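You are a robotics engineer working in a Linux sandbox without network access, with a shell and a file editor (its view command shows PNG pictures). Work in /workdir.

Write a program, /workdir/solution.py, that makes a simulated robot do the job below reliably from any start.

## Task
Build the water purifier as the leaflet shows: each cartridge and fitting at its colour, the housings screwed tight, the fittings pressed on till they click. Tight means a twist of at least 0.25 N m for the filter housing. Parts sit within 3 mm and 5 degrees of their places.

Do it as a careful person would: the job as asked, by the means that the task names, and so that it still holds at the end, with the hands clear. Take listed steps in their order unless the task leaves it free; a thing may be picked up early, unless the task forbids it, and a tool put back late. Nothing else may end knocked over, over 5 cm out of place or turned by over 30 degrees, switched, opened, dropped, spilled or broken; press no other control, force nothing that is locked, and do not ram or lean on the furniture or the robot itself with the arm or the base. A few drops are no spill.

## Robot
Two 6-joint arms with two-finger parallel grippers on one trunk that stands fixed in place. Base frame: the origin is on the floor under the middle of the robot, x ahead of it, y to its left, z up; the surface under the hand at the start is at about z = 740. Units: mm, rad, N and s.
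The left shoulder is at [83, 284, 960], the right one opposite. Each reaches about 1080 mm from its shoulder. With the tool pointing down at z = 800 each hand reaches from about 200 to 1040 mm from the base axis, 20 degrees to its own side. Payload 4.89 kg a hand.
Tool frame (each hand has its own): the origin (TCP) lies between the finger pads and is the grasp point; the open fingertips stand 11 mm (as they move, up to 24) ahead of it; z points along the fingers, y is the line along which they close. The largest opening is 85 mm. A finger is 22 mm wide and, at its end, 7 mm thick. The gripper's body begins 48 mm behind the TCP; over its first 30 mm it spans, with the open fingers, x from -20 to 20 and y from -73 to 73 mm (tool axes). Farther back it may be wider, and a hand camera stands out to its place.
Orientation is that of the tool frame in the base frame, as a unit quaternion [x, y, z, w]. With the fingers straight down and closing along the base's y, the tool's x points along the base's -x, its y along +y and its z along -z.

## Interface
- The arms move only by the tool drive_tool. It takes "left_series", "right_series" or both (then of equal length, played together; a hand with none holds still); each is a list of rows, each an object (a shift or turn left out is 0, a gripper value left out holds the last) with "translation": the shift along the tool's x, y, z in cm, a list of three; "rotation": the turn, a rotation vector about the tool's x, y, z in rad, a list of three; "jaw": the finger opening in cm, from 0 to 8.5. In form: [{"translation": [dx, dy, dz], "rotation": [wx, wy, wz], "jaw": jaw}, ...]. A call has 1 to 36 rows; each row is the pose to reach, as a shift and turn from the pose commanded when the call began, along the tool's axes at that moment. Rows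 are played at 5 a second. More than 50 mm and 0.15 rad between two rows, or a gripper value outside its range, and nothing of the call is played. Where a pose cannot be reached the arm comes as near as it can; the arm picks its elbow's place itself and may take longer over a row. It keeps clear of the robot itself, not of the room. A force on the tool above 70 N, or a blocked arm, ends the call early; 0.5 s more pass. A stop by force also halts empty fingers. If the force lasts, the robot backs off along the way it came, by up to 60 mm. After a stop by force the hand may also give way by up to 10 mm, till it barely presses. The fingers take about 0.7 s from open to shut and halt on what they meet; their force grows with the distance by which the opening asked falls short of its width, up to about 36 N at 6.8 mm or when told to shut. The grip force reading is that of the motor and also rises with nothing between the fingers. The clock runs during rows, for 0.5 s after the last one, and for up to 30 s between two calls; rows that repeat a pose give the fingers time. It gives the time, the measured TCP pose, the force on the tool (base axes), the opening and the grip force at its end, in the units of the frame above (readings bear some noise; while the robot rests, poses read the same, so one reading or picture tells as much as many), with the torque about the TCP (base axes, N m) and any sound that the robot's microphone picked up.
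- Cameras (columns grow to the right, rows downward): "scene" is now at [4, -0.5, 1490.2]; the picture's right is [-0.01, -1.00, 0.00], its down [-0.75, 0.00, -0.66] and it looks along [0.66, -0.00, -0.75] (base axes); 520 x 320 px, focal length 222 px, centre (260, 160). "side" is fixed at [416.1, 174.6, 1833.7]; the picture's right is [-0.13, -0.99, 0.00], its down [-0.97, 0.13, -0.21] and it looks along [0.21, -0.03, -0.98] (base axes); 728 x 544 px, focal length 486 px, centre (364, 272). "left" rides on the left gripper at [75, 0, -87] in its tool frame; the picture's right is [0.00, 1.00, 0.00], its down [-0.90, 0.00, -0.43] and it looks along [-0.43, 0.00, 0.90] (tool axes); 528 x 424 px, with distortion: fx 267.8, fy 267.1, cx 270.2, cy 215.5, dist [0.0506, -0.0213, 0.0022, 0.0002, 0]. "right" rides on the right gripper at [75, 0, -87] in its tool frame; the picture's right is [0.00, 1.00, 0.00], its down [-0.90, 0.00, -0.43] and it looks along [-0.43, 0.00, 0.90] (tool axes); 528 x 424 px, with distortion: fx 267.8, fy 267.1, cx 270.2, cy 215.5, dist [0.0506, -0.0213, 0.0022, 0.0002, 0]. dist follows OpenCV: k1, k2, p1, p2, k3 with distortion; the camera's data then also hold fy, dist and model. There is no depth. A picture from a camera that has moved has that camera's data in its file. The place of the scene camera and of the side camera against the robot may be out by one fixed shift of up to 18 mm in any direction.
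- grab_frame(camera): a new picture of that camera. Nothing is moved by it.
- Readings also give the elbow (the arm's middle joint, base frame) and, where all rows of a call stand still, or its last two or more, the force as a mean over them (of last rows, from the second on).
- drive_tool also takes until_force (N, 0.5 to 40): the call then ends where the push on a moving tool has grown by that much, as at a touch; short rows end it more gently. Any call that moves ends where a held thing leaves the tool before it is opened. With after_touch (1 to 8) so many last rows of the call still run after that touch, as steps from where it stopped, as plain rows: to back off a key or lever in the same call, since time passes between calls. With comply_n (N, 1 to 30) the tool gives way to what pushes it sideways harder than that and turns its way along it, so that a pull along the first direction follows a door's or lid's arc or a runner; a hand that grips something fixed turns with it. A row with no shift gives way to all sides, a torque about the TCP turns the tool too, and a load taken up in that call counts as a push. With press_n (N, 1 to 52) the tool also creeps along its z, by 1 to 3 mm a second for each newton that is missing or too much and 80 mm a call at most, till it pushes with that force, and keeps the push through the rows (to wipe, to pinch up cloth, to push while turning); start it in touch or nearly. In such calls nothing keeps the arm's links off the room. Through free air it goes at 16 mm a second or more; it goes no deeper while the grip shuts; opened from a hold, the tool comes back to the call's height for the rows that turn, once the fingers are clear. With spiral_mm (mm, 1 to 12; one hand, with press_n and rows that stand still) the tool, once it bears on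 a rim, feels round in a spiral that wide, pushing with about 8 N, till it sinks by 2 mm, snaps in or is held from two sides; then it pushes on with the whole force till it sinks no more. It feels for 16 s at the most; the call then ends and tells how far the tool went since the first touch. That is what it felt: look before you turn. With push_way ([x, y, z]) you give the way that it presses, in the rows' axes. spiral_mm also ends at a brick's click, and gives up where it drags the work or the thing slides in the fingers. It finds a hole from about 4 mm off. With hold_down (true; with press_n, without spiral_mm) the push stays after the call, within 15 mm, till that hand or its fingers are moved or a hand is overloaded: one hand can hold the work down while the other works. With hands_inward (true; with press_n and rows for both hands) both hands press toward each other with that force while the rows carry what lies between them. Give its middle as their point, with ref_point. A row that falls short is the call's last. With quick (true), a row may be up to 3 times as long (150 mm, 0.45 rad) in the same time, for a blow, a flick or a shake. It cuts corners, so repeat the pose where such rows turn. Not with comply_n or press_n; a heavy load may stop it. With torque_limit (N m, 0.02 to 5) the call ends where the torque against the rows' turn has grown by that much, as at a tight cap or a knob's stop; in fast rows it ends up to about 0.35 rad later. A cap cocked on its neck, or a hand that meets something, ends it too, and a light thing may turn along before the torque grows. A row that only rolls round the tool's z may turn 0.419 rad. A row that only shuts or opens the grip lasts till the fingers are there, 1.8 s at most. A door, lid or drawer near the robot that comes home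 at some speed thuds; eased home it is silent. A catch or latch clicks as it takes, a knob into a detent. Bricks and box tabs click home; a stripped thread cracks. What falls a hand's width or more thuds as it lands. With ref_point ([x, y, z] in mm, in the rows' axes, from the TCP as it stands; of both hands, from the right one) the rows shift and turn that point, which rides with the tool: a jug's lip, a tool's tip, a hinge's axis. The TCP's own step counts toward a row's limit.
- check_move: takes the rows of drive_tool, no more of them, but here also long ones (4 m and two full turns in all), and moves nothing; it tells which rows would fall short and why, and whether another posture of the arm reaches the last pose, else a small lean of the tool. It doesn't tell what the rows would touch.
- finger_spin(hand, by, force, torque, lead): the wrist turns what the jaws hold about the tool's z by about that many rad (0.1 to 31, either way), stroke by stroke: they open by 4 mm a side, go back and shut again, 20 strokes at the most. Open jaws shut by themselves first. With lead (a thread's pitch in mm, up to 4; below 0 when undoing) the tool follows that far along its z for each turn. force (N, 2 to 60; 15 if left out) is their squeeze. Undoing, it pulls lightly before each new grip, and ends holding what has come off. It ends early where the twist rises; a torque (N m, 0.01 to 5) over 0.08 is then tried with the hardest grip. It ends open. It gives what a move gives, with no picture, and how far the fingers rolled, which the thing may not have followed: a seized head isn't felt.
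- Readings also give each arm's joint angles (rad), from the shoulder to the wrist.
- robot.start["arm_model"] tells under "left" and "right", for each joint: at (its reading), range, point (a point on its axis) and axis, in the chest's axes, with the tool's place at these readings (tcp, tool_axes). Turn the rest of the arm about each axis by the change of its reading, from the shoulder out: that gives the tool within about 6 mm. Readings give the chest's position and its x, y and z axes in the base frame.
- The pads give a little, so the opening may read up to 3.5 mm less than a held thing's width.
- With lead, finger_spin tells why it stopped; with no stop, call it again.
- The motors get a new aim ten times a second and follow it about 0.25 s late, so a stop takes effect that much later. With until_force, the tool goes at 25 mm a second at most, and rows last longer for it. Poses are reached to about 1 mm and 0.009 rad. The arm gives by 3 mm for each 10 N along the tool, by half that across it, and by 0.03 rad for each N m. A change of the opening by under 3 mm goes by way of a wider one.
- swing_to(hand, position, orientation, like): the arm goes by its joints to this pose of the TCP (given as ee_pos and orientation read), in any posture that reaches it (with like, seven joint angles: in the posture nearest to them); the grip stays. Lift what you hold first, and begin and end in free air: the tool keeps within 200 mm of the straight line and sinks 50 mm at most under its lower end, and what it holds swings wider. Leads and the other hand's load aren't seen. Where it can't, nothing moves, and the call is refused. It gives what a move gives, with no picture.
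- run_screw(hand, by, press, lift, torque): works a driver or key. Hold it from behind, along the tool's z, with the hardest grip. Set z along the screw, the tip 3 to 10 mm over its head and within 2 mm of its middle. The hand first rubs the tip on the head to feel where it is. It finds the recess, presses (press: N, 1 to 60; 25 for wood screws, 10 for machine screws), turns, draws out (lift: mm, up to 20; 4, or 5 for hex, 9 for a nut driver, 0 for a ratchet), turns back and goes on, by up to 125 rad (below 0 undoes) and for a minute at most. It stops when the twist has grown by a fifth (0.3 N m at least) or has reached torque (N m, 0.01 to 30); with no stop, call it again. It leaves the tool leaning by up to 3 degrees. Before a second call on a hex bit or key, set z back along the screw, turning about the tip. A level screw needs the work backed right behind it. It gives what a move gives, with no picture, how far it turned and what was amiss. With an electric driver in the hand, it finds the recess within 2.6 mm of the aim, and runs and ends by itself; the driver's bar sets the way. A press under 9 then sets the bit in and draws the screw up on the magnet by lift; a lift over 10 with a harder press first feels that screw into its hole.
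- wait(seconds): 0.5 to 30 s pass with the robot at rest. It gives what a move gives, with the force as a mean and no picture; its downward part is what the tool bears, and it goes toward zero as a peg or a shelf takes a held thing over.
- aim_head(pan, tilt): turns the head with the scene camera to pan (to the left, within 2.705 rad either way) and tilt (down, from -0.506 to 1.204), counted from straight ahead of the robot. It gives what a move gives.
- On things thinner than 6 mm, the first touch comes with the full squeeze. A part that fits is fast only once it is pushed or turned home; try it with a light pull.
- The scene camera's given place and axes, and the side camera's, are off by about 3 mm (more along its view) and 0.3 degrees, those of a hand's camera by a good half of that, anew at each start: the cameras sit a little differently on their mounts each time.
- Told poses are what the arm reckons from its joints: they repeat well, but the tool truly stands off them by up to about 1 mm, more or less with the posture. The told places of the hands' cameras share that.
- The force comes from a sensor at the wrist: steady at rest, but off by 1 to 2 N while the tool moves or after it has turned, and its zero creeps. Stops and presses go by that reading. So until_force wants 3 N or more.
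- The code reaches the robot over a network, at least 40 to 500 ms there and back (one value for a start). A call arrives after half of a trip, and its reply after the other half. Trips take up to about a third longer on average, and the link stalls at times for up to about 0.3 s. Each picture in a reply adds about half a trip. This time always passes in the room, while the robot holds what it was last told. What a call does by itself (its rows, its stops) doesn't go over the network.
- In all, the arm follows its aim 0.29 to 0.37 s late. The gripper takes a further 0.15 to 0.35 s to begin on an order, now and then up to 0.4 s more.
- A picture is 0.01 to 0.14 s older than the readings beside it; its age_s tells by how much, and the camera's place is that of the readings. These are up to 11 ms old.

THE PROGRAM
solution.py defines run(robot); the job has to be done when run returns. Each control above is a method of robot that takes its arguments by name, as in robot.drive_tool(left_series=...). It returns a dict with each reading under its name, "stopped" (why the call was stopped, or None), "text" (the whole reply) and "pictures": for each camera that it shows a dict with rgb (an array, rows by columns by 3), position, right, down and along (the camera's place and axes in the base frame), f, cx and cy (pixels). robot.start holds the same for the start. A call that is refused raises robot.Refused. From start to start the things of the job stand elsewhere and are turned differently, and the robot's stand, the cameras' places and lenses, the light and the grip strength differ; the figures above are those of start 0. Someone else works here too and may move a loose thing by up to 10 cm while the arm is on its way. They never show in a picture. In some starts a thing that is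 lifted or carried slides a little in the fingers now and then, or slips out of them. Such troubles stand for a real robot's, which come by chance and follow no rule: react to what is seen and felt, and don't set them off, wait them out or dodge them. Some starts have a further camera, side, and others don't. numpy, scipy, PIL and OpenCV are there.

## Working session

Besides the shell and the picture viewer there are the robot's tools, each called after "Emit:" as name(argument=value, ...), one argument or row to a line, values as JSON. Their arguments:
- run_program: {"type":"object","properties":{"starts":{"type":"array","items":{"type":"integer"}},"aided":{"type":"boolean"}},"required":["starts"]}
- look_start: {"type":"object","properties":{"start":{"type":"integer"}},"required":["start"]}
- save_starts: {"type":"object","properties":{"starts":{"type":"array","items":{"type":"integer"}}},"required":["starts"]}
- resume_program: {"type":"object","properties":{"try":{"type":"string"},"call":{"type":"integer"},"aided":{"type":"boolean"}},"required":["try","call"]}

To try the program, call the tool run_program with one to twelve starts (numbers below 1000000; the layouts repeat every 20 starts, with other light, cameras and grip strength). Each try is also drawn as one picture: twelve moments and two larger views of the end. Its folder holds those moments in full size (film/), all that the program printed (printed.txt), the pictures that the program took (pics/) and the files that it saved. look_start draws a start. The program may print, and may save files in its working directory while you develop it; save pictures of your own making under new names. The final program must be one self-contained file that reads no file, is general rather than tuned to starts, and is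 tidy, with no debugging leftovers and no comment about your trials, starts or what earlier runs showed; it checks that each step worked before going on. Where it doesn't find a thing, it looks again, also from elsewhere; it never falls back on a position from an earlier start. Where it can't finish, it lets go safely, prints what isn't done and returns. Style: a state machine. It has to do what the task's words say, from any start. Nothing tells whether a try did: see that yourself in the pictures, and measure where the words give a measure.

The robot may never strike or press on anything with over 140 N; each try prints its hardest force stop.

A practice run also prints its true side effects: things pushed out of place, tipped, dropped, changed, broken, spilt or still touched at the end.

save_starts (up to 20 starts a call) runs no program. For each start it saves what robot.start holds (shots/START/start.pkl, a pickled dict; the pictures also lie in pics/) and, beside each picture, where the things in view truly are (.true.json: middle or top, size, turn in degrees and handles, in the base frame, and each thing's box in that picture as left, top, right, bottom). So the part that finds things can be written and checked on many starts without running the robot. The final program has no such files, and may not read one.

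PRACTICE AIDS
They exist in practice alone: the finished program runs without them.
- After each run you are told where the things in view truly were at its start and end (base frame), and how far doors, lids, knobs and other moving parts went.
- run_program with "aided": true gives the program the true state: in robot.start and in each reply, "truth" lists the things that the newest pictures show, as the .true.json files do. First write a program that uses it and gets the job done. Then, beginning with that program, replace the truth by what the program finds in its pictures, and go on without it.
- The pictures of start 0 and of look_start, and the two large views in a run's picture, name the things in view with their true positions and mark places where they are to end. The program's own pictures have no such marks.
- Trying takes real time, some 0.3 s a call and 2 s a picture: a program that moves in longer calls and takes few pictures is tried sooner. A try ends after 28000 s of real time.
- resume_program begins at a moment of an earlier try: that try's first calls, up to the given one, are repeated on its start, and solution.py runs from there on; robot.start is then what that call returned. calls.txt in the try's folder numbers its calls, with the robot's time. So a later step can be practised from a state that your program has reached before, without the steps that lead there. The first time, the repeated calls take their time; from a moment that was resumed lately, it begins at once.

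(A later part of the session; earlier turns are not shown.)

```bash
cd /workdir; cat src/00_head.py src/40_hand.py src/50_plan.py; cat dev/harness.py
```

```text
"""Builds the water purifier: rings, cartridges, bungs, housings, then the four fittings.

Every part is found in the hand cameras by its colour and measured by fitting its outline.
Grasps are chosen against a model of the arm and of all that stands on the table.  A state
machine (class Job) takes one part after another through find, grasp, carry, mount and verify.
Units are mm, rad, N and s; a pose is a 4 x 4 matrix in the base frame.
"""
import copy
import enum
import functools
import itertools
from dataclasses import dataclass, replace

import cv2
import numpy as np
from scipy.spatial.transform import Rotation

# ------------------------------------------------------------------ geometry

X, Y, Z = np.eye(3)
deg, inverse = np.radians, np.linalg.inv


def unit(v):
    v = np.asarray(v, float)
    return v / np.maximum(np.linalg.norm(v, axis=-1, keepdims=True), 1e-9)


def shift(*v):
    pose = np.eye(4)
    pose[:3, 3] = np.hstack(v)
    return pose


def turn(rotvec):
    pose = np.eye(4)
    pose[:3, :3] = cv2.Rodrigues(np.asarray(rotvec, float))[0]
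    return pose


def apply(pose, points):
    return np.asarray(points, float) @ pose[:3, :3].T + pose[:3, 3]


def placed(pose, position):
    out = pose.copy()
    out[:3, 3] = position
    return out


def apart(a, b):
    return np.linalg.norm(a[:3, 3] - b[:3, 3])


def rotvec_of(pose):
    return Rotation.from_matrix(pose[:3, :3]).as_rotvec()


def turned_apart(a, b):
    return np.linalg.norm(rotvec_of(inverse(a) @ b))


def heading(v):
    return np.arctan2(v[1], v[0])


def angle_between(a, b):
    return np.arccos(np.clip(unit(a) @ unit(b), -1, 1))


def circle(count):
    a = np.arange(count) * 2 * np.pi / count
    return np.stack([np.cos(a), np.sin(a), 0 * a], 1)


def spaced(a, b, step):
    """Evenly spread points between a and b, the ends left out."""
    a, b = np.asarray(a, float), np.asarray(b, float)
    count = max(1, int(np.linalg.norm(b - a) / step))
    return a + np.multiply.outer((np.arange(count) + 0.5) / count, b - a)


# ------------------------------------------------------------------ moving a hand

HOMES = {"left": (380, 330, 1250), "right": (380, -500, 1250)}
MOST_ROWS = 36
STEP, TWIST, FAST_ROLL = 46.0, 0.14, 0.38


class Trouble(Exception):
    """Something did not go as planned."""


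class Hand:
    """One arm with its gripper and its camera."""

    def __init__(self, robot, name):
        self.robot, self.name, self.reply = robot, name, robot.start
        self.arm = Arm(np.add(robot.start["chest position"], robot.start["arm_model"][name]["point"][0]))
        self.home = placed(FINGERS_DOWN, HOMES[name])
        self.mount, self.white, self.picture = CAMERA_MOUNT, None, None

    def reading(self, key):
        return np.array(self.reply[f"{self.name}_{key}"])

    @property
    def tool(self):
        return placed(turn(Rotation.from_quat(self.reading("orientation")).as_rotvec()), self.reading("ee_pos"))

    @property
    def opening(self):
        return float(self.reading("width").clip(0, WIDEST))

    @property
    def roll(self):
        return float(self.arm.roll(self.tool))

    @property
    def torque(self):
        return float(self.reading("wrist_torque")[2])

    @property
    def parked(self):
        return apart(self.tool, self.home) < 10

    def distance_when_parked(self, points):
        """The distance of points from upright posts that hold the parked hand, its shoulder and the trunk."""
        feet = np.array([self.home[:3, 3] + (-30, 0, 90), self.arm.root * (1, 0.83, 0), (-20, 0, 0)])
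        offsets = np.minimum(points[..., None, :] - feet, (np.inf, np.inf, 0))
        return (np.sqrt(np.einsum("...i,...i", offsets, offsets)) - (130, 168, 130)).min(-1)

    def heard_click(self):
        return any(sound in str(self.reply.get("heard")) for sound in ("snap", "click"))

    def outlook(self, tool, opening):
        """A view that only tells what the camera would have in sight from a pose."""
        return View(self.picture, tool, opening, self.mount)

    def look(self):
        self.picture = self.robot.grab_frame(camera=self.name)["pictures"][self.name]
        view = View(self.picture, self.tool, self.opening, self.mount)
        if self.white is not None:
            view.balance(self.white)
        return view

    def rows(self, tools):
        moves = inverse(self.tool) @ np.array(tools)
        return [{"translation": (move[:3, 3] / 10).tolist(), "rotation": rotvec_of(move).tolist()} for move in moves]

    def play(self, rows, **options):
        """Plays the rows of one call; tells whether it was stopped."""
        self.reply = self.robot.drive_tool(**{f"{self.name}_series": rows}, **options)
        return bool(self.reply["stopped"])

    def follow(self, tools, **options):
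        """Goes through any number of poses, turning by under half a turn a call; tells whether it was stopped."""
        while tools:
            rows = self.rows(tools[:MOST_ROWS])
            rows = list(itertools.takewhile(lambda row: np.linalg.norm(row["rotation"]) < 2.95, rows))
            if self.play(rows, **options):
                return True
            tools = tools[len(rows):] if apart(self.tool, tools[len(rows) - 1]) < 10 else []
        return False

    def travel(self, corners, step=STEP):
        """Goes from corner to corner through free air, pausing for a row at each."""
        for way in (corners, corners[-1:]):
            lines = [self.arm.line(start, end, step, TWIST) + [end] for start, end in zip([self.tool, *way], way)]
            if self.follow(sum(lines, [])):
                raise Trouble(self.reply["stopped"])
            if apart(self.tool, way[-1]) < 4 and turned_apart(self.tool, way[-1]) < 0.05:
                return
        raise Trouble("the arm fell short of its aim")

    def feel(self, start, end, force):
        """Goes slowly from the start to the end, or till it touches; tells whether it touched."""
        tools = self.arm.line(start, end, max(2.5, apart(start, end) / 30), TWIST)
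        touched = self.follow(self.arm.line(self.tool, start, 4, TWIST / 2) + tools, until_force=force)
        if "blocked" in self.reply["stopped"] if touched else apart(self.tool, end) > 10:
            raise Trouble("the arm fell short of its aim")
        return touched

    def spiral(self):
        """Feels round for the way straight down."""
        self.play([{"translation": [0, 0, 0]}] * 6, press_n=10, spiral_mm=4, push_way=(-self.tool[2, :3]).tolist())

    def pause(self):
        self.reply = self.robot.wait(seconds=1)

    def grip(self, opening):
        if abs(opening - self.opening) > 2:
            self.play([{"jaw": float(np.clip(opening, 0, WIDEST)) / 10}])

    def twist(self, hold, angle, step=FAST_ROLL, lead=0.0, **options):
        """Turns the tool round the axis of a part, along a thread of the given lead; tells whether it was stopped."""
        axis = -hold.pose[2, :3]
        step = min(step, FAST_ROLL if axis[2] > 0.999 else TWIST)
        rows = [{"translation": (hold.turning(a, lead)[:3, 3] / 10).tolist(), "rotation": (a * axis).tolist()}
                for a in np.linspace(0, angle, int(abs(angle) / step) + 2)[1:MOST_ROWS + 1]]
        return abs(angle) > 0.02 and self.play(rows, **options)


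def travel_together(hands, goals):
    """Brings both hands straight to poses with the fingers down."""
    lines = [hand.arm.line(hand.tool, goal, STEP, TWIST) for hand, goal in zip(hands, goals)]
    count = max(map(len, lines)) + 1
    series = {f"{hand.name}_series": hand.rows(line + line[-1:] * (count - len(line)))
              for hand, line in zip(hands, lines)}
    reply = hands[0].robot.drive_tool(**series)
    for hand in hands:
        hand.reply = reply


# ------------------------------------------------------------------ planning

ROOMY = 12.0
TIGHT = 2.0
LIFT = 35.0


@dataclass(eq=False)
class Hold:
    """A way to hold a part: the tool's pose in the part's frame, and how far it backs off to be clear.
    Holds of one family differ only in their heading.  A makeshift hold serves only to move a part aside."""
    width: float
    pose: np.ndarray
    cost: float
    family: int
    makeshift: bool = False
    back: float = 0.0

    @property
    def opening(self):
        return self.width + (6 if self.makeshift else 12)

    def backed(self, tool, share=1.0):
        return tool @ shift(0, 0, -share * self.back)

    def turning(self, angle, lead=0.0):
        """The tool's move, in its own frame, that screws the part down by an angle."""
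        return inverse(self.pose) @ shift(0, 0, -lead * angle / (2 * np.pi)) @ turn(-angle * Z) @ self.pose


def clear_holds(body, holds, gap):
    """Those of the holds in which the hand clears the part itself."""
    for hold in holds:
        hold.back = tip_ahead(hold.width) - apply(inverse(hold.pose), body.points)[:, 2].min() + 22
        way = np.array([hold.backed(hold.pose, share) for share in np.linspace(0, 1, 8)])
        balls = carried(way, hand_balls(hold.opening))
        if (body.distance(balls[..., :3]) - balls[..., 3]).min() > gap:
            yield hold


@functools.lru_cache(None)
def proper_holds(kind):
    holds, tilts = [], {way * tilt for way in (-1, 1) for tilt in (0, 10, 20, 30, 45, 60, 90, 120, 135, 150, 180)}
    for family, (grip, tilt) in enumerate(itertools.product(kind.grips, sorted(tilts))):
        leaning = turn(deg(tilt) * Y) @ FINGERS_DOWN @ shift(0, 0, grip.beyond - tip_ahead(grip.width))
        holds += [Hold(grip.width, shift(grip.point) @ turn(deg(angle) * Z) @ leaning, grip.cost, family)
                  for angle in grip.headings]
    return list(clear_holds(kind.body, holds, 4))


def makeshift_holds(thing):
    """Pinches from above with the fingertips, across any of a part's solids and at any heading."""
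    body, across, holds = thing.kind.body, np.arange(-40, 41), []
    between = np.array([[(x, y, z) for y in across] for x in (-11, -5, 0, 5, 11) for z in (0, -6, -14)])
    cores = np.vstack([solid.core for solid in body.solids])
    for point, angle, tilt in itertools.product(cores, range(0, 360, 15), (-25, 0, 25)):
        pose = placed(inverse(thing.pose) @ turn(deg(angle) * Z) @ turn(deg(tilt) * Y) @ FINGERS_DOWN, point)
        air = across[body.distance(apply(pose, between)).min(0) > 0]
        low, high = air[air < 0].max(initial=-WIDEST), air[air > 0].min(initial=WIDEST)
        width = float(high - low - 1)
        if width < 70:
            pose = pose @ shift(0, (low + high) / 2, 1 - tip_ahead(width))
            holds.append(Hold(width, pose, width / 5 + np.linalg.norm(point - body.middle) / 20, len(holds), True))
    return list(clear_holds(body, holds, 1.5))


@dataclass
class Options:
    """What it costs each hand, by each of the holds, to take or leave a thing somewhere."""
    holds: list
    costs: np.ndarray


@dataclass
class Plan:
    """A hand takes a thing by a hold and brings it to a goal, which is its seat or a free spot."""
    cost: float
    hand: "Hand"
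    thing: Thing
    hold: Hold
    goal: np.ndarray
    mounts: bool = True

    @property
    def grasp(self):
        return self.thing.pose @ self.hold.pose


def cheapest(plans):
    return min((plan for plan in plans if plan and np.isfinite(plan.cost)), key=lambda plan: plan.cost, default=None)


class Planner:
    """Chooses holds, spots and ways that keep a hand clear of the scene and of the other hand.
    It shuns the tool poses at which something went wrong, the more so for the hand to which it happened."""

    def __init__(self, scene, hands):
        self.scene, self.hands = scene, hands
        self.shunned = []

    def room(self, hand, tools, of_hand, skip, enough):
        """How far the hand stays from everything at each pose, counted up to `enough`."""
        balls = hand.arm.balls(tools, of_hand)
        points, radii = balls[..., :3], balls[..., 3]
        low, high = points.reshape(-1, 3).min(0), points.reshape(-1, 3).max(0)
        gaps = np.minimum(radii + enough, self.scene.from_wall(points))
        for thing in self.scene.besides(skip):
            if np.linalg.norm(thing.middle - thing.middle.clip(low, high)) < thing.kind.body.extent + 60 + enough:
                level = points[..., 2] - radii - enough < thing.top
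                gaps[level] = thing.distance(points[level], gaps[level])
        for other in self.hands:
            if other is not hand:
                gaps = np.minimum(gaps, other.distance_when_parked(points))
        grounded = points[..., 2] - 1.15 * radii - self.scene.level < TRAY_FLOOR
        grounded[grounded] = (points[..., 2] - 1.15 * radii)[grounded] < self.scene.floor(points[grounded])
        return np.where(grounded, 0, gaps - radii).min(-1)

    def lift(self, thing, pose):
        """How far a thing moves straight up from a pose; a housing on the base has to clear its cartridge."""
        return HOUSING.body.height if thing.kind is HOUSING and self.scene.on_deck(pose[:3, 3]) else LIFT

    def options(self, thing, pose, holds):
        """The options to take or leave the thing at a pose."""
        tools, rise = pose @ np.array([hold.pose for hold in holds]), self.lift(thing, pose)
        lean = np.degrees(np.arccos(np.clip(-tools[:, 2, 2], -1, 1)))
        moves = [-share * np.array([[hold.back] for hold in holds]) * tools[:, :3, 2] for share in (0, 0.3, 0.6, 1)]
        sweeps = np.repeat(tools[:, None], 6, 1)
        sweeps[..., :3, 3] += np.stack(np.broadcast_arrays(*moves, rise / 2 * Z, rise * Z), 1)
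        costs = np.array([hand.arm.strain(sweeps).max(1) for hand in self.hands])
        costs += lean / 12 + 2 * ramp(lean, 45, 62) + [hold.cost for hold in holds]
        for hand, other in self.shunned:
            near = np.linalg.norm(tools[:, :3, 3] - other[:3, 3], axis=1) < 25
            costs += 3 * near * ramp((tools[:, :3, :3] * other[:3, :3]).sum((1, 2)), 2.5, 3)
            costs[self.hands.index(hand)] += 2 * near
        costs[:, (lean > 62) | (abs(tools[:, 2, 1]) > 0.25)] = np.inf
        openings = np.array([hold.opening for hold in holds])
        for (k, hand), opening in itertools.product(enumerate(self.hands), set(openings)):
            fair = np.isfinite(costs[k]) & (openings == opening)
            if fair.any():
                room = self.room(hand, sweeps[fair], hand_balls(opening), thing, ROOMY).min(1)
                least = 0.1 if holds[0].makeshift else TIGHT
                costs[k, fair] += np.where(room > least, 4 * ramp(room, ROOMY, least) ** 2, np.inf)
        return Options(holds, costs)

    def pairing(self, thing, taking, goal, leaving, mounts=True):
        """The best plan by the options to take the thing and to leave it at the goal."""
        holds = taking.holds
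        poses, families = np.array([hold.pose for hold in holds]), np.array([hold.family for hold in holds])
        any_heading = thing.kind.round and not (mounts and thing.kind.keyed)
        first, second = np.nonzero(families[:, None] == families if any_heading else np.eye(len(holds)))
< truncated lines 364-394 >
...thing.kind.body.points)
            if pegged or min(other.distance(points, 10).min() for other in self.scene.besides(thing)) > 8:
                plan = self.pairing(thing, taking, goal, self.options(thing, goal, taking.holds), mounts=False)
                if plan:
                    yield replace(plan, cost=plan.cost + 4)

    def mounting(self, things, seat):
        """The best next move that brings one of the things to the seat, or nearer to it.  A part may first
        have to be stood up, before that laid on its side, or turned where it lies."""
        kind, holds = things[0].kind, proper_holds(things[0].kind)
        leaving = self.options(things[0], seat, holds)
        takings = {thing: self.options(thing, thing.pose, holds) for thing in things}
        standing, *tipped = kind.resting()

        def direct(thing, taking):
            heading_unsure = kind.keyed and not thing.upright
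            return None if heading_unsure else self.pairing(thing, taking, seat, leaving)

        def stood_up(thing, taking):
            spot = np.append(thing.middle[:2], self.scene.level)
            return cheapest([direct(thing, taking), *self.stopovers(thing, taking, [spot], standing)])

        def detours(thing, taking, rest, sequel):
            spots, pose = self.free_spots(thing, (thing.middle + seat[:3, 3]) / 2, 5), thing.pose
            for plan in self.stopovers(thing, taking, spots, rest):
                thing.pose = plan.goal
                onward = sequel(thing, self.options(thing, plan.goal, holds))
                thing.pose = pose
                yield onward and replace(plan, cost=plan.cost + onward.cost)

        def by_standing(thing):
            return detours(thing, takings[thing], standing, direct)

        def by_laying(thing):
            level = [rest for rest in tipped if abs(rest[2, 2]) < 0.1]
            return (plan for rest in level for plan in detours(thing, takings[thing], rest, stood_up))

        def by_turning(thing):
            return detours(thing, self.options(thing, thing.pose, makeshift_holds(thing)), thing.rest, stood_up)

        best = cheapest(direct(thing, takings[thing]) for thing in things)
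        for dear, way in ((9, by_standing), (22, by_laying), (np.inf, by_turning)):
            if not best or best.cost > dear:
                best = cheapest([best, *(plan for thing in things for plan in way(thing))])
        return best or self.clearing(things)

    def removal(self, thing):
        """A plan that takes a part to a free spot: standing if it can, else as it lies."""
        def by(holds, rest):
            return cheapest(self.stopovers(thing, self.options(thing, thing.pose, holds), spots, rest))

        spots = self.free_spots(thing, thing.middle, 3)
        return by(proper_holds(thing.kind), next(thing.kind.resting())) or by(makeshift_holds(thing), thing.rest)

    def clearing(self, things):
        """A plan that takes one of the things out of a cramped place, or else a loose part that is in the way."""
        def gap(other):
            return min(other.distance(thing.middle[None], 100)[0] * (other is not thing) for thing in things)

        loose = [other for kind in KIT for other in self.scene.loose(kind) if gap(other) < 90]
        return next(filter(None, map(self.removal, sorted(loose, key=gap))), None)

    def still_clear(self, plan):
        tools = np.array([shift(0, 0, 1) @ plan.grasp])
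        return self.room(plan.hand, tools, hand_balls(plan.hold.opening), plan.thing, ROOMY)[0] > 0

    def viewpoint(self, plan):
        """A clear pose above the grasp, and beside it if there is room, that shows the part from a second angle."""
        hand, opening, before = plan.hand, plan.hold.opening, plan.hold.backed(plan.grasp)
        rise = max(self.scene.level + 180 - before[2, 3], 40)
        raised = (shift(0, 0, rise) @ before, before @ shift(0, 0, -rise), before)
        tools = np.array([hand.arm.within_reach(tool @ shift(0, side, 0)) for tool in raised for side in (45, -45, 0)])
        seen = np.array([self.scene.in_sight(plan.thing, hand.outlook(tool, opening)) for tool in tools])
        return tools[(self.room(hand, tools, hand_balls(opening), None, 25) + 20 * seen.clip(0, 0.8)).round().argmax()]

    def spin(self, hand, tool, hold, thing):
        """The longest range of the last joint through which the hand can turn round the thing."""
        rolls = np.linspace(-2.9, 2.9, 59)
        tools = np.array([tool @ hold.turning(angle) for angle in hand.arm.roll(tool) - rolls])
        room = self.room(hand, tools, hand_balls(hold.opening), thing, ROOMY)
        clear = np.isfinite(hand.arm.strain(tools) + hand.arm.strain(hold.backed(tools))) & (room > TIGHT)
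        runs = [[roll for roll, _ in run] for free, run in itertools.groupby(zip(rolls, clear), lambda e: e[1]) if free]
        longest = max(runs, key=len, default=[0])
        return longest[0], longest[-1]

    def screwing(self, thing, seat):
        """A plan that takes a seated housing at the start of the longest stroke; a far one with a leaning hand."""
        steep = {hold.family: hold for hold in proper_holds(thing.kind) if hold.pose[2, 2] < -0.9}
        plans = []
        for hand, hold in itertools.product(self.hands, steep.values()):
            low, high = self.spin(hand, seat @ hold.pose, hold, thing)
            start = seat @ hold.pose @ hold.turning(hand.arm.roll(seat @ hold.pose) - high)
            cost = hand.arm.strain(hold.backed(start)) + 0.5 * hand.parked + 100 * (1 + hold.pose[2, 2]) + low - high
            plans.append(Plan(cost if high - low > 0.6 else np.inf, hand, thing, hold, start @ inverse(hold.pose)))
        return cheapest(plans)

    def route(self, hand, goal, of_hand, skip, slope=0.0):
        """The corners of the shortest clear way to the goal: straight, or up, across and down again.
        Where it cannot rise or sink on the spot, it does so over a share of the way, the slope."""
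        start, best, least = hand.tool, None, np.inf
        inward = slope * (goal - start)[:2, 3]
        for level in np.arange(min(start[2, 3], goal[2, 3]), 1280, 30):
            raised = [hand.arm.within_reach(shift(way * inward, level - end[2, 3]) @ end)
                      for end, way in ((start, 1), (goal, -1)) if level > end[2, 3] + 5]
            corners = [start, *raised, goal]
            tools = np.array(sum((hand.arm.line(a, b, 10, 0.07) for a, b in zip(corners, corners[1:])), [start]))
            if len(tools) > least:
                break
            room = self.room(hand, tools, of_hand, skip, 25)
            passable = room[-1] > -2 and room.min() > min(TIGHT, room[0] - 1, room[-1] - 1)
            cost = len(tools) + (((25 - room) / 5) ** 2).sum() + 30 * np.isinf(hand.arm.strain(tools[2:-1])).sum()
            if passable and cost < least:
                best, least = corners[1:], cost
        return best if best or slope > 0.3 else self.route(hand, goal, of_hand, skip, slope + 0.2)


# ================= development harness =================
import pickle, time, os, traceback
np.set_printoptions(precision=1, suppress=True, linewidth=200)
_log = open('log.txt', 'w', buffering=1)
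_print = print
def log(*a): _log.write(' '.join(map(str, a)) + '\n')
def print(*a):
    log('PRINT', *a)
KINDS = {k.name: k for k in [TABLE, BASE, LEAFLET, TRAY, *RACKS, *KIT]}
def tilt_of(P): return np.degrees(np.arccos(np.clip(P[2, 2], -1, 1)))
def snapshot(j):
    th = j.scene.things
    return dict(table=j.scene.table, things=[(t.kind.name, t.pose.copy(), t.mounted) for t in th], steps=[(s.place.copy(), th.index(s.thing) if s.thing in th else None, s.turned, s.fast, s.done) for s in j.steps], hand=j.hand.name,
                cams={h.name: (h.mount, h.white) for h in j.hands}, held=j.held, tools={h.name: (h.tool, h.opening) for h in j.hands},
                target=th.index(j.plan.thing) if j.plan and j.plan.thing in th else None, state=getattr(j, '_state', None))
class Rec:
    def __init__(s, robot):
        s.r = robot; s.start = dict(robot.start); s.Refused = robot.Refused; s.n = 0; s.job = None; s.known = []; s.truth = []; s.t = 0
        s.f = open('rec.pkl', 'wb')
        s.rng = np.random.default_rng(int(sum(int(p['rgb'].sum()) for p in s.start.get('pictures', {}).values())))
        s.slips = [int(s.rng.choice(g)) for g in globals().get('SLIPS', ())]; log('SLIPS', s.slips)
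    def __getattr__(s, name):
        def call(**k):
            j = s.job; key = j.hand.name + '_series' if j else ''
            if name == 'drive_tool' and getattr(j, '_state', '') == 'carry' and j.steps.index(j.step) in s.slips and len(k[key]) > 3:
                s.slips.remove(j.steps.index(j.step)); cut = s.rng.integers(3, len(k[key]) + 1); rows = k[key] = k[key][:cut]
                for row in rows[-3:]: row['jaw'] = (j.hand.opening + 10) / 10
                s.r.drive_tool(**k); s.n += 1; o = dict(s.r.drive_tool(**{key: [{'jaw': 0}]})); o['stopped'] = 'INJECTED slip'
            else: o = getattr(s.r, name)(**k)
            s.n += 1; s.t = o.get('t', s.t)
            s.truth = o.get('truth') or []
            rec = dict(n=s.n, name=name, args=k, reply={a: b for a, b in o.items() if a != 'pictures'})
            if name == 'grab_frame':
                rec['snap'] = snapshot(j); p = dict(o['pictures'][k['camera']]); p['png'] = cv2.imencode('.png', p.pop('rgb'))[1]; rec['picture'] = p; log(f'  {s.n} pic {k["camera"]}')
            else:
                h = j.hand.name; opts = {a: b for a, b in k.items() if 'series' not in a and a != 'push_way'}
                rows = k.get(h + '_series') or []
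                heard = [l for l in o['text'].split('\n') if not l.startswith(('left', 'right', 'chest', 'head pan', 't:', 'stopped in'))]
                if h + '_ee_pos' in o:
                    log(f"  {s.n} t{s.t:.0f} {h[0]} {name if name != 'drive_tool' else len(rows)}{' jaw%.0f' % (rows[-1]['jaw'] * 10) if rows and 'jaw' in rows[-1] else ''} {opts or ''} p{np.array(o[h+'_ee_pos'])} r{o[h+'_joint angles'][6]:.2f} F{np.array(o[h+'_ft_force'])} Tz{o[h+'_wrist_torque'][2]} w{o[h+'_width']} g{o[h+'_finger_force']:.0f}",
                        ('STOP ' + o['stopped'].split('): ')[-1].replace('the force on the tool changed by as much as was asked', 'touch').split('; the commanded')[0].replace('it sank and bears again, or is held from two sides', 'sank')[:120]) if o['stopped'] else '', '|'.join(heard).replace(' tool went since the first touch', '')[:200])
            pickle.dump(rec, s.f); s.f.flush()
            return o
        return call
    def true(s, thing):
        c = [t for t in s.truth if t['name'].endswith(thing.kind.name)]
        if not c: return ''
        t = min(c, key=lambda t: np.linalg.norm(t['centre'] - thing.middle))
        return f"ERR{thing.middle - t['centre']} tilt {tilt_of(thing.pose):.0f}/{t['tilt']}" + (f" yaw {np.degrees(heading(thing.pose[:, 0])):.1f}/{t['yaw']}" if thing.kind.keyed or thing.kind is BASE else '')
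_fit = fit
def fit(body, pose, views, ways, *a, **k):
    P, q = _fit(body, pose, views, ways, *a, **k)
    st = [f.name for f in traceback.extract_stack(limit=5)]
    if not ({'readings', 'furniture', 'with_heading'} & set(st) or 'measure' in st and 'confirm' in st):
        nm = [n for n, kd in KINDS.items() if kd.body is body]
        rev = any(f.name == 'review' for f in traceback.extract_stack(limit=5))
        if not rev or q < 0.4:
            log(f"      {'review' if rev else 'fit'} {nm[0] if nm else '?'} v{len(views)} w{len(ways)} d{apply(P, body.middle) - apply(pose, body.middle)} r{np.degrees(rotvec_of(P @ inverse(pose)))} q{q:.2f}")
    return P, q
def run(robot):
    R = Rec(robot)
    if RESUME:
        sn = pickle.load(open(RESUME, 'rb')); R.start.setdefault('arm_model', sn['arm_model']); R.n = sn['n']
        if 'left_ee_pos' not in R.start: R.start.update(robot.wait(seconds=0.5)); R.n += 1
    elif 'arm_model' not in R.start:
        R.start['arm_model'] = pickle.load(open('/workdir/runs/027_start110/snap12.pkl', 'rb'))['arm_model']; R.start.update(robot.wait(seconds=0.5))
    j = R.job = Job(R); t0 = time.time()
    def wrap_state(name):
        f = getattr(j, name)
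        def g():
            p0 = j.plan; j._state = name; c0 = time.process_time()
            if name == 'choose':
                pickle.dump({**snapshot(j), 'n': R.n, 'arm_model': R.start['arm_model']}, open(f'snap{R.n}.pkl', 'wb'))
            log(f"{name.upper()} [{j.step.kind.name if j.step else '-'}] call {R.n}")
            try: out = f()
            except (Trouble, robot.Refused): raise
            except Exception: log(traceback.format_exc()); raise
            p = j.plan
            if name == 'survey':
                for t in j.scene.things: log('    ', t.kind.name, t.middle, R.true(t))
                for h in j.hands: log('    mount', h.mount[:3, 3] - CAMERA_MOUNT[:3, 3], np.degrees(rotvec_of(inverse(CAMERA_MOUNT) @ h.mount)) * 10)
            elif name == 'choose' and out is State.AIM:
                log(f"    plan {p.hand.name} {p.thing.kind.name} at {p.thing.middle} cost {p.cost:.1f} w{p.hold.width} lean {180 - tilt_of(p.grasp):.0f}/{180 - tilt_of(p.goal @ p.hold.pose):.0f} {'mount' if p.mounts else 'DETOUR'} {p.goal[:3, 3]} cpu {time.process_time() - c0:.1f}")
            elif (p := p or p0) and R.truth:
                if j.held is not None: p.thing.pose = j.hand.tool @ j.held
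                log('    =>', R.true(p.thing), '| base', R.true(j.scene.base) if name in ('carry', 'align', 'verify', 'screw') else '')
            return out
        setattr(j, name, g)
    for st in State: wrap_state(st.name.lower())
    if RESUME:
        j.scene.table = sn['table']; j.scene.things = [Thing(KINDS[n], p, m) for n, p, m in sn['things']]
        for s, (pl, i, tu, fa, s.done) in zip(j.steps, sn['steps']): s.place, s.thing, s.turned, s.fast = pl, (None if i is None else j.scene.things[i]), tu, fa
        for h in j.hands: h.mount, h.white = sn['cams'][h.name]; h.look()
        j.hand = [h for h in j.hands if h.name == sn['hand']][0]
        j.survey = lambda: State.CHOOSE
    if ONLY:
        sv = j.survey
        def survey():
            out = sv()
            if out is State.CHOOSE:
                for i, s in enumerate(j.steps):
                    if i not in ONLY and not s.done:
                        s.turned, s.fast, s.done = 19, True, True; s.thing = Thing(s.kind, j.scene.base.pose @ s.seat, True)
                        if i < min(ONLY) or s.kind is HOUSING and 12 <= max(ONLY) and min(ONLY) >= 9: j.scene.things.append(s.thing)
            return out
        j.survey = survey; j.inspect = lambda: setattr(j, 'doubtful', False) or State.CHOOSE
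    experiment(j, R) if 'experiment' in globals() else j.run()
    log(f'END t={R.t} real={time.time() - t0:.0f} left={[s.kind.name for s in j.steps if not s.done]}')
    _print(f'END t={R.t} left={[s.kind.name for s in j.steps if not s.done]}')
```

```bash
cd /workdir; cat src/35_find.py src/20_grip.py; cat dev/ed.py; ls runs | tail -20
```

```text
# ------------------------------------------------------------------ finding things

WORK_AREA = ((260, -1000), (1150, 800))
GOOD = 0.8


class Search:
    """Lays views over each other, level by level, on a grid over a stretch of the table."""

    def __init__(self, views, low, high, cell, known=()):
        self.views, self.low, self.cell = views, np.array(low, float), cell
        self.size = tuple(np.ceil((np.array(high) - low) / cell).astype(int))
        self.points = np.dstack([*(self.low[:, None, None] + cell * np.indices(self.size)), np.zeros(self.size)])
        self.open = [view.free.astype(np.float32) for view in views]
        self.colours, self.levels = {}, {}
        for thing in known:
            self.leave_out(thing)

    def leave_out(self, thing):
        for view, unexplained in zip(self.views, self.open):
            unexplained[grown(view.cover(thing.pieces()), 2) > 0] = 0
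        self.levels.clear()

    def level(self, colour, z):
        """For each cell at height z, how much the views agree that it has the colour."""
        z = 3 * round(z / 3)
        if colour not in self.colours:
            self.colours[colour] = [colour(view).astype(np.float32) for view in self.views]
        if (colour, z) not in self.levels:
            cells = np.array([[0, self.cell, self.low[0]], [self.cell, 0, self.low[1]], [0, 0, z], [0, 0, 1]])
            sums = sum(cv2.warpPerspective(cv2.merge([likeness * unexplained, unexplained]), view.matrix @ cells,
                                           self.size[::-1], flags=cv2.INTER_LINEAR | cv2.WARP_INVERSE_MAP)
                       for view, likeness, unexplained in zip(self.views, self.colours[colour], self.open))
            self.levels[colour, z] = sums[..., 0] / (sums[..., 1] + 0.3)
        return self.levels[colour, z]

    def scores(self, kind, pose):
        """How well the kind's spots suit the views when the pose is shifted to each cell."""
        total = np.zeros(self.size, np.float32)
        for colour, points, weight in kind.seen_at(pose).spots:
            for point in apply(pose, points):
                steps = np.round(point[:2] / self.cell).astype(int)
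                here, there = ([slice(max(0, k), max(0, n + min(0, k))) for k, n in zip(way * steps, self.size)]
                               for way in (-1, 1))
                total[tuple(here)] += np.float32(weight / len(points)) * self.level(colour, point[2])[tuple(there)]
        return total

    def guesses(self, kind, rest, count, allowed=True):
        """The best allowed cells and headings for a thing that rests in this way, with their scores."""
        spread = max(np.linalg.norm(apply(rest, points)[:, :2], axis=1).max() for _, points, _ in kind.spots)
        step = min(30, 100 * self.cell / spread) if has_heading(kind, rest) else 360
        poses = [turn(deg(angle) * Z) @ rest for angle in np.arange(-kind.sweep, kind.sweep, step)]
        best, which = np.full(self.size, -1, np.float32), np.zeros(self.size, int)
        for k, pose in enumerate(poses):
            scores = self.scores(kind, pose)
            which[scores > best] = k
            best = np.maximum(best, scores)
        best *= allowed
        for _ in range(count):
            cell = np.unravel_index(best.argmax(), self.size)
            yield best[cell], shift(self.points[cell]) @ poses[which[cell]]
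            cv2.circle(best, (int(cell[1]), int(cell[0])), int(max(spread, 20) / self.cell), -1, -1)


@dataclass
class Reading:
    """A pose that a part may have: how well its outline fits there, and its merit against other readings."""
    merit: float
    quality: float
    pose: np.ndarray


def has_heading(kind, pose):
    return not kind.round or bool(abs(pose[2, 2]) < 0.95)


def variants(kind, pose):
    """A guessed pose, and the turns of it that colour alone cannot tell from it."""
    step = 360
    if has_heading(kind, pose):
        step = 90 if kind.small else 180 if kind is HOUSING else 360
    middle = apply(pose, kind.body.middle)
    return [shift(middle) @ turn(deg(angle) * Z) @ shift(-middle) @ pose for angle in range(0, 360, step)]


def postures(kind, pose):
    """All the ways in which a part might rest where it seems to have this pose."""
    middle, floor = apply(pose, kind.body.middle), apply(pose, kind.body.points)[:, 2].min()
    return [shift(middle[:2], floor) @ turn(deg(angle) * Z) @ rest
            for rest in kind.resting() for angle in range(0, 360, 60 if has_heading(kind, rest) else 360)]


def nearest_views(kind, pose, views):
    views = [view for view in views if view.shows(apply(pose, kind.body.points[::7])).mean() > 0.4]
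    return sorted(views, key=lambda view: np.linalg.norm(view.eye - pose[:3, 3]))[:4]


def measure(kind, pose, views, others):
    """Fits a part that rests on level ground to the nearest views that show it."""
    views, body = nearest_views(kind, pose, views), kind.seen_at(pose).body
    return fit(body, pose, views, level_ways(kind, pose), (5, 3, 2), others) if views else (pose, 0.0)


def measure_aslant(kind, pose, views, others):
    """Fits a part that may lean on something, which takes two views."""
    views, body = nearest_views(kind, pose, views), kind.seen_at(pose).body
    return fit(body, pose, views, all_ways(kind, pose), (9, 9, 6, 4, 2.5, 2), others) if views[1:] else (pose, 0.0)


def level_ways(kind, pose):
    return freedom([X, Y], [Z] * has_heading(kind, pose))


def all_ways(kind, pose):
    return freedom([X, Y, Z], pose[:3, :3].T[:2 if kind.round else 3])


def refit(body, pose, views, likely, unlikely, others=()):
    """Fits a body close to where it is expected.  A wider fit counts only where it is clearly better."""
    best = fit(body, pose, views, likely, (4, 2.5, 2), others)
    for ways, margin in ((likely, 0.05), (unlikely, 0.15)):
        if len(ways) and best[1] < 1 - margin:
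            wider = fit(body, best[0], views, ways, (9, 6, 4, 2.5, 2), others)
            best = wider if wider[1] > best[1] + margin else best
    return best


def with_heading(kind, pose, views):
    """A standing gauge's heading shows only in its red needle, which rests at -135 degrees.
    Where glare hides the needle, the heading stays as it was."""
    if kind is not GAUGE or pose[2, 2] < 0.95:
        return pose
    redness, dial = np.zeros(360), [hoops(radius, kind.body.height, count=360) for radius in range(3, 10)]
    for view in (view for view in views if view.shows(apply(pose, dial)).all()):
        centred = fit(kind.body, pose, [view], freedom([X, Y]), (3, 2))[0]
        redness += view.sample(view.rgb, view.project(apply(centred, dial))).mean(0) @ (1, -0.7, -0.3)
    redness = np.mean([np.roll(redness, k) for k in range(-6, 7)], axis=0)
    plain = redness.max() > np.roll(redness, -redness.argmax())[40:-40].max() + 0.04
    return pose @ turn(deg(redness.argmax() + 135) * Z) if plain else pose


class Assembly:
    """The base and all that is mounted on it, to be fitted as one body."""
    middle = BASE.body.middle

    def __init__(self, pose, things):
        self.things = [Thing(thing.kind, inverse(pose) @ thing.pose) for thing in things]

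    def edges(self, eye):
        seen = []
        for thing in self.things:
            rows = moved_edges(thing.pose, thing.kind.body.edges(apply(inverse(thing.pose), eye)))
            seen.append(rows[~hidden_by([other for other in self.things[1:] if other is not thing], rows[:, :3], eye)])
        return np.vstack(seen)


def sits_at(kind, pose, seat, slack=1):
    """A housing may stand farther aside, since the fingers will centre it on its thread."""
    offsets, lean = ((8, 8, 5.5), deg(8)) if kind is HOUSING else (3, deg(5))
    return max(np.linalg.norm((pose - seat)[:3, 3] / offsets), angle_between(pose[:3, 2], seat[:3, 2]) / lean) < slack


def shows_through(bung, view):
    """Tells whether the top of a seated bung shows through the housing over it."""
    return fit(BUNG_TOP, bung.pose, [view], freedom([X, Y]), (4, 2.5, 2))[1] > 0.45


class Scene:
    """What stands where on the table."""

    def __init__(self):
        self.level = 740.0
        self.table = None
        self.things = []

    def all(self, kind):
        return [thing for thing in self.things if thing.kind is kind]

    def loose(self, kind):
        return [thing for thing in self.all(kind) if not thing.mounted]

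    def besides(self, *things):
        return [thing for thing in self.things if thing not in things]

    @property
    def masking(self):
        """The things on which no part is looked for."""
        return [thing for thing in self.things if thing.kind not in (TRAY, *RACKS)]

    def margin(self, points):
        """How far points are inside the stretch of the table on which things stand."""
        local = apply(inverse(self.table), points)
        return np.minimum(local[..., 0], TABLE_HALF_WIDTH - 30 - abs(local[..., 1]))

    def from_wall(self, points):
        """A wall may stand just beyond the table's left end."""
        return TABLE_HALF_WIDTH + 30 - apply(inverse(self.table), points)[..., 1]

    def on_tray(self, points, inside):
        return np.any([(abs(apply(inverse(tray.pose), points)[..., :2]) < TRAY_HALF - inside).all(-1)
                       for tray in self.all(TRAY)], axis=0)

    def on_deck(self, points):
        return (abs(apply(inverse(self.base.pose), points)[..., :2]) < BASE.body.half[:2]).all(-1)

    def floor(self, points):
        return self.level + np.maximum(TRAY_FLOOR * self.on_tray(points, 3), DECK * self.on_deck(points))

    def settled(self, kind, pose):
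        """The pose, lowered or raised till the part rests on the table, on a tray or on the base."""
        floor = self.floor(apply(pose, kind.body.middle))
        return shift(0, 0, floor - apply(pose, kind.body.points)[:, 2].min()) @ pose

    def furniture(self, kind, search, others):
        """The pose of a large thing, or None."""
        fits = [fit(kind.body, pose, search.views, level_ways(kind, pose), (8, 4, 2), others)
                for score, pose in search.guesses(kind, shift(0, 0, self.level), 2) if score > 0.3]
        pose, quality = max(fits, key=lambda entry: entry[1], default=(None, 0))
        return pose if quality > 0.3 else None

    def furnish(self, views):
        """Finds the table, the base, the leaflet and the trays; tells whether all were found."""
        search, self.things = Search(views, *WORK_AREA, 5), []
        self.table = self.furniture(TABLE, search, ())
        for kind in (BASE, LEAFLET, TRAY, TRAY):
            pose = self.furniture(kind, search, self.things)
            if pose is not None:
                self.things.append(Thing(kind, pose))
                search.leave_out(self.things[-1])
        trays = sorted(self.all(TRAY), key=lambda tray: tray.middle[1])
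        self.things += [Thing(rack, tray.pose) for rack, tray in zip(RACKS, trays)]
        return self.table is not None and len(self.things) == 6

    def stock(self, views):
        """Finds all loose parts on the table and the trays afresh."""
        self.things = [thing for thing in self.things if thing.kind not in KIT or self.on_deck(thing.middle)]
        search = Search(views, *WORK_AREA, 3, self.masking)
        for kind, count in KIT.items():
            for _ in range(count - len(self.all(kind))):
                if self.enlist(kind, views, self.table_readings(kind, search, kind.least + 0.1)):
                    search.leave_out(self.things[-1])

    def guesses(self, kind, search, rests, allowed, raised=0.0):
        """Scores and poses by colour alone, of a part that rests on what is under it, or so far over the table."""
        lift, count = shift(0, 0, self.level + max(raised, 2)), 8 if kind is SPOUT else 2 if raised else 3
        return [(score, pose if raised else self.settled(kind, pose))
                for rest in rests for score, pose in search.guesses(kind, lift @ rest, count, allowed)]

    def readings(self, kind, views, guesses, good):
        """Fits a part from the better guesses.  Where no fit on level ground is good, it may lean on something."""
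        enough, found = 0.6 * max([0.5] + [score for score, _ in guesses]), []
        starts = [(score, start) for score, pose in guesses if score >= enough for start in variants(kind, pose)]
        for score, start in starts:
            pose, quality = measure(kind, start, views, self.things)
            found.append(Reading(quality + 0.5 * score, quality, pose))
        ranked = sorted(zip(found, starts), key=lambda entry: -entry[0].merit)
        for _, (score, start) in ranked[:8] if all(reading.quality < good for reading in found) else ():
            pose, quality = measure_aslant(kind, shift(0, 0, 6) @ start, views, self.things)
            found.append(Reading(quality - 0.12 + 0.5 * score, quality - 0.12, pose))
        return found

    def table_readings(self, kind, search, good):
        """Readings on the table and the trays, where most parts stand.
        Only on a tray can a spout stand, or a ring lie on rails."""
        standing, *tipped = kind.resting()
        on_table, on_tray = self.margin(search.points) > 0, self.on_tray(search.points, 25)
        guesses = self.guesses(kind, search, [standing], on_tray if kind is SPOUT else on_table)
        if kind is RING:
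            guesses += self.guesses(kind, search, [standing], on_tray, RAIL_TOP)
        found = self.readings(kind, search.views, guesses, good)
        if kind.small or all(reading.quality < good for reading in found):
            lying = self.readings(kind, search.views, self.guesses(kind, search, tipped, on_table), good)
            found += [replace(reading, merit=reading.merit - 0.1 * kind.small) for reading in lying]
        return found

    def deck_readings(self, kind, views):
        """Readings on the base, on a boss or on a cartridge.  A spout finds no rest there."""
        around = self.base.middle[:2]
        known = [thing for thing in self.things if thing.kind in KIT and not (kind.small and thing.kind in CARTRIDGES)]
        search = Search(views, around - 150, around + 150, 3, known)
        heights = () if kind is SPOUT else (DECK, BOSS_TOP, BOSS_TOP + CARTRIDGES[0].body.height)
        guesses = [self.guesses(kind, search, kind.resting(), self.on_deck(search.points), z) for z in heights]
        return self.readings(kind, views, sum(guesses, []), GOOD)

    def seat_readings(self, kind, views, seat):
        """Readings at a part's seat, upright or leaning."""
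        return self.readings(kind, views, [(0.6, seat @ turn(lean)) for lean in (0 * Z, *deg(8) * circle(6))], GOOD)

    def enlist(self, kind, views, readings):
        """Adds a part by the best of the readings that are good enough; tells whether there was one.
        Any thin streak looks somewhat like a spout, which therefore needs merit too."""
        fair = [r for r in readings if r.quality > kind.least and (kind is not SPOUT or r.merit > 0.75)]
        if fair:
            best = max(fair, key=lambda reading: reading.merit)
            self.things.append(Thing(kind, with_heading(kind, best.pose, views)))
        return bool(fair)

    def seek(self, kind, views, around, reach, seat=None):
        """Looks for a part round a point, on the base, and at a seat if one is given; tells whether it was found."""
        search = Search(views, around[:2] - reach, around[:2] + reach, 3, self.masking)
        found = self.table_readings(kind, search, GOOD)
        if all(reading.quality < GOOD for reading in found) and self.on_deck(search.points).any():
            found += self.deck_readings(kind, views) + ([] if seat is None else self.seat_readings(kind, views, seat))
        return self.enlist(kind, views, found)

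    def confirm(self, thing, views):
        """Measures a loose part anew; tells whether it is still there in the last view that should show it."""
        kind, pose, others = thing.kind, thing.pose, self.besides(thing)
        views = [view for view in views if self.in_sight(thing, view) > 0.3] or views
        if kind.small:
            pose, quality = measure(kind, pose, views, others)
            rivals = [measure(kind, other, views, others) for other in postures(kind, pose) if 0.2 < quality < 0.8]
            pose = max([(pose, quality + 0.1), *rivals], key=lambda entry: entry[1])[0]
        body, unlikely = kind.seen_at(pose).body, all_ways(kind, pose) if len(views) > 1 else ()
        pose, quality = refit(body, pose, views, level_ways(kind, pose), unlikely, others)
        there = min(quality, fit(body, pose, views[-1:], level_ways(kind, pose), (2,), others)[1]) > kind.least
        if there:
            thing.pose = with_heading(kind, max(pose, self.settled(kind, pose), key=lambda p: p[2, 3]), views)
        return there

    def in_sight(self, thing, view):
        """The share of the thing that nothing else hides in the view."""
        points = apply(thing.pose, thing.kind.body.points[::5])
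        return (view.shows(points) & ~hidden_by(self.besides(thing), points, view.eye)).mean()

    def review(self, view, target):
        """Follows up the loose parts near the target that the view shows plainly."""
        for thing in self.besides(target):
            near = thing.kind in KIT and not thing.mounted and apart(thing.pose, target.pose) < 220
            plain = near and self.in_sight(thing, view) > 0.85
            if plain and measure(thing.kind, thing.pose, [view], self.besides(thing))[1] < 0.25:
                self.things.remove(thing)
                if not self.seek(thing.kind, [view], thing.middle, 130):
                    self.things.append(thing)

    @property
    def base(self):
        return self.all(BASE)[0]

    @property
    def spout_peg(self):
        return apply(self.all(RACKS[0])[0].pose, (*SPOUT_PEG, TRAY_FLOOR))

    @property
    def built(self):
        return [self.base] + [thing for thing in self.things if thing.mounted]

    def move_base(self, pose):
        move = pose @ inverse(self.base.pose)
        for thing in self.built:
            thing.pose = move @ thing.pose

    def confirm_base(self, views):
        """Measures the base anew, with all that is mounted on it; tells whether it is still there."""
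        pose, built = self.base.pose, self.built
        pose, quality = refit(Assembly(pose, built), pose, views, level_ways(BASE, pose), (), self.besides(*built))
        if quality > PRESENT:
            self.move_base(pose)
        return quality > PRESENT

    def seek_base(self, views):
        around = self.base.middle[:2]
        pose = self.furniture(BASE, Search(views, around - 320, around + 320, 5), ())
        if pose is not None:
            self.move_base(pose)
        return pose is not None

    def confirm_seat(self, thing, seat, views):
        """Tells whether the views show the part at the seat, and if so takes its measured pose.
        A bung that lies askew in its hole looks much like a seated one, so it has to fit well."""
        kind = thing.kind
        pose, quality = refit(kind.body, seat, views, level_ways(kind, seat), all_ways(kind, seat), self.besides(thing))
        sits = quality > kind.least + 0.22 * (kind is BUNG) and sits_at(kind, pose, seat)
        if sits:
            thing.pose = pose
        return sits


# ------------------------------------------------------------------ the gripper and the arm

CAMERA_MOUNT = np.array([[0, -0.9026, -0.4304, 75], [1, 0, 0, 0], [0, -0.4304, 0.9026, -87.3], [0, 0, 0, 1]])
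FINGERS_DOWN = turn(np.pi * Y)
WIDEST = 85.0


def tip_ahead(opening):
    """How far the fingertips stand ahead of the TCP; they move on an arc."""
    return np.sqrt(57.5 ** 2 - (opening / 2 - 5.7) ** 2) - 33


def finger_pieces(opening):
    """The fingers, their links and the palm as convex pieces in the tool frame."""
    gap, tip = opening / 2, tip_ahead(opening)
    knee = (62 + 0.11 * opening, -57 - 0.26 * opening)
    outlines = [
        (11, [(gap, tip), (gap + 7, tip), (gap + 13, tip - 12), (gap + 14, tip - 40), (gap, tip - 40)]),
        (14, [(gap + 1, tip - 38), (gap + 15, tip - 38), (gap + 30, tip - 47), (knee[0] + 3, knee[1]),
              (knee[0] - 10, knee[1] - 6), (gap + 1, tip - 48)]),
        (20, [(gap + 2, tip - 41), (gap + 13, tip - 41), (gap + 14, tip - 48), (22, -92), (7, -88)]),
        (14, [(0, -50), (16, -50), (28, -60), (0, -60)]),
        (30, [(0, -67), (30, -67), (38, -95), (0, -95)])]
    return [np.array([(x, side * y, z) for x in (-half, half) for y, z in outline], float)
            for half, outline in outlines for side in (-1, 1)]


def pads_body():
    """The outlines of the wide open fingertips as the hand's own camera sees them."""
    gap, tip = 42.6, tip_ahead(85.2)
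    lines = (((11, gap + 1.5, tip - 3.7), (11, gap + 6, tip - 3.7), Z),
             ((-6, gap, tip - 0.5), (8, gap, tip - 0.5), -Y),
             ((-10.7, gap, tip - 7), (-10.7, gap, tip - 33), -Y),
             ((11, gap + 6.6, tip - 1.5), (11, gap + 6.6, tip - 7), Y))
    rows = [edge_rows(spaced(a, b, 0.7) * side, unit(np.subtract(b, a)) * side, out * side, DARK)
            for a, b, out in lines for side in ((1, -1, 1), (1, 1, 1))]
    return Body([Block((-1, -1, -1), (1, 1, 1))], [Mark(np.vstack(rows), unit(X - Z))])


PADS = pads_body()
def sub(f,a,b,c=1):
    import glob
    f=glob.glob(f'/workdir/src/{f}*.py')[0] if '/' not in f else f
    s=open(f).read(); assert a in s,(f,a); open(f,'w').write(s.replace(a,b,c))
027_start119
028_start200
028_start201
028_start202
028_start203
028_start204
028_start205
028_start206
028_start207
028_start208
028_start209
028_start210
028_start211
029_start206
030_start206
031_start206
032_start206
033_start206
034_start206
035_start206
```

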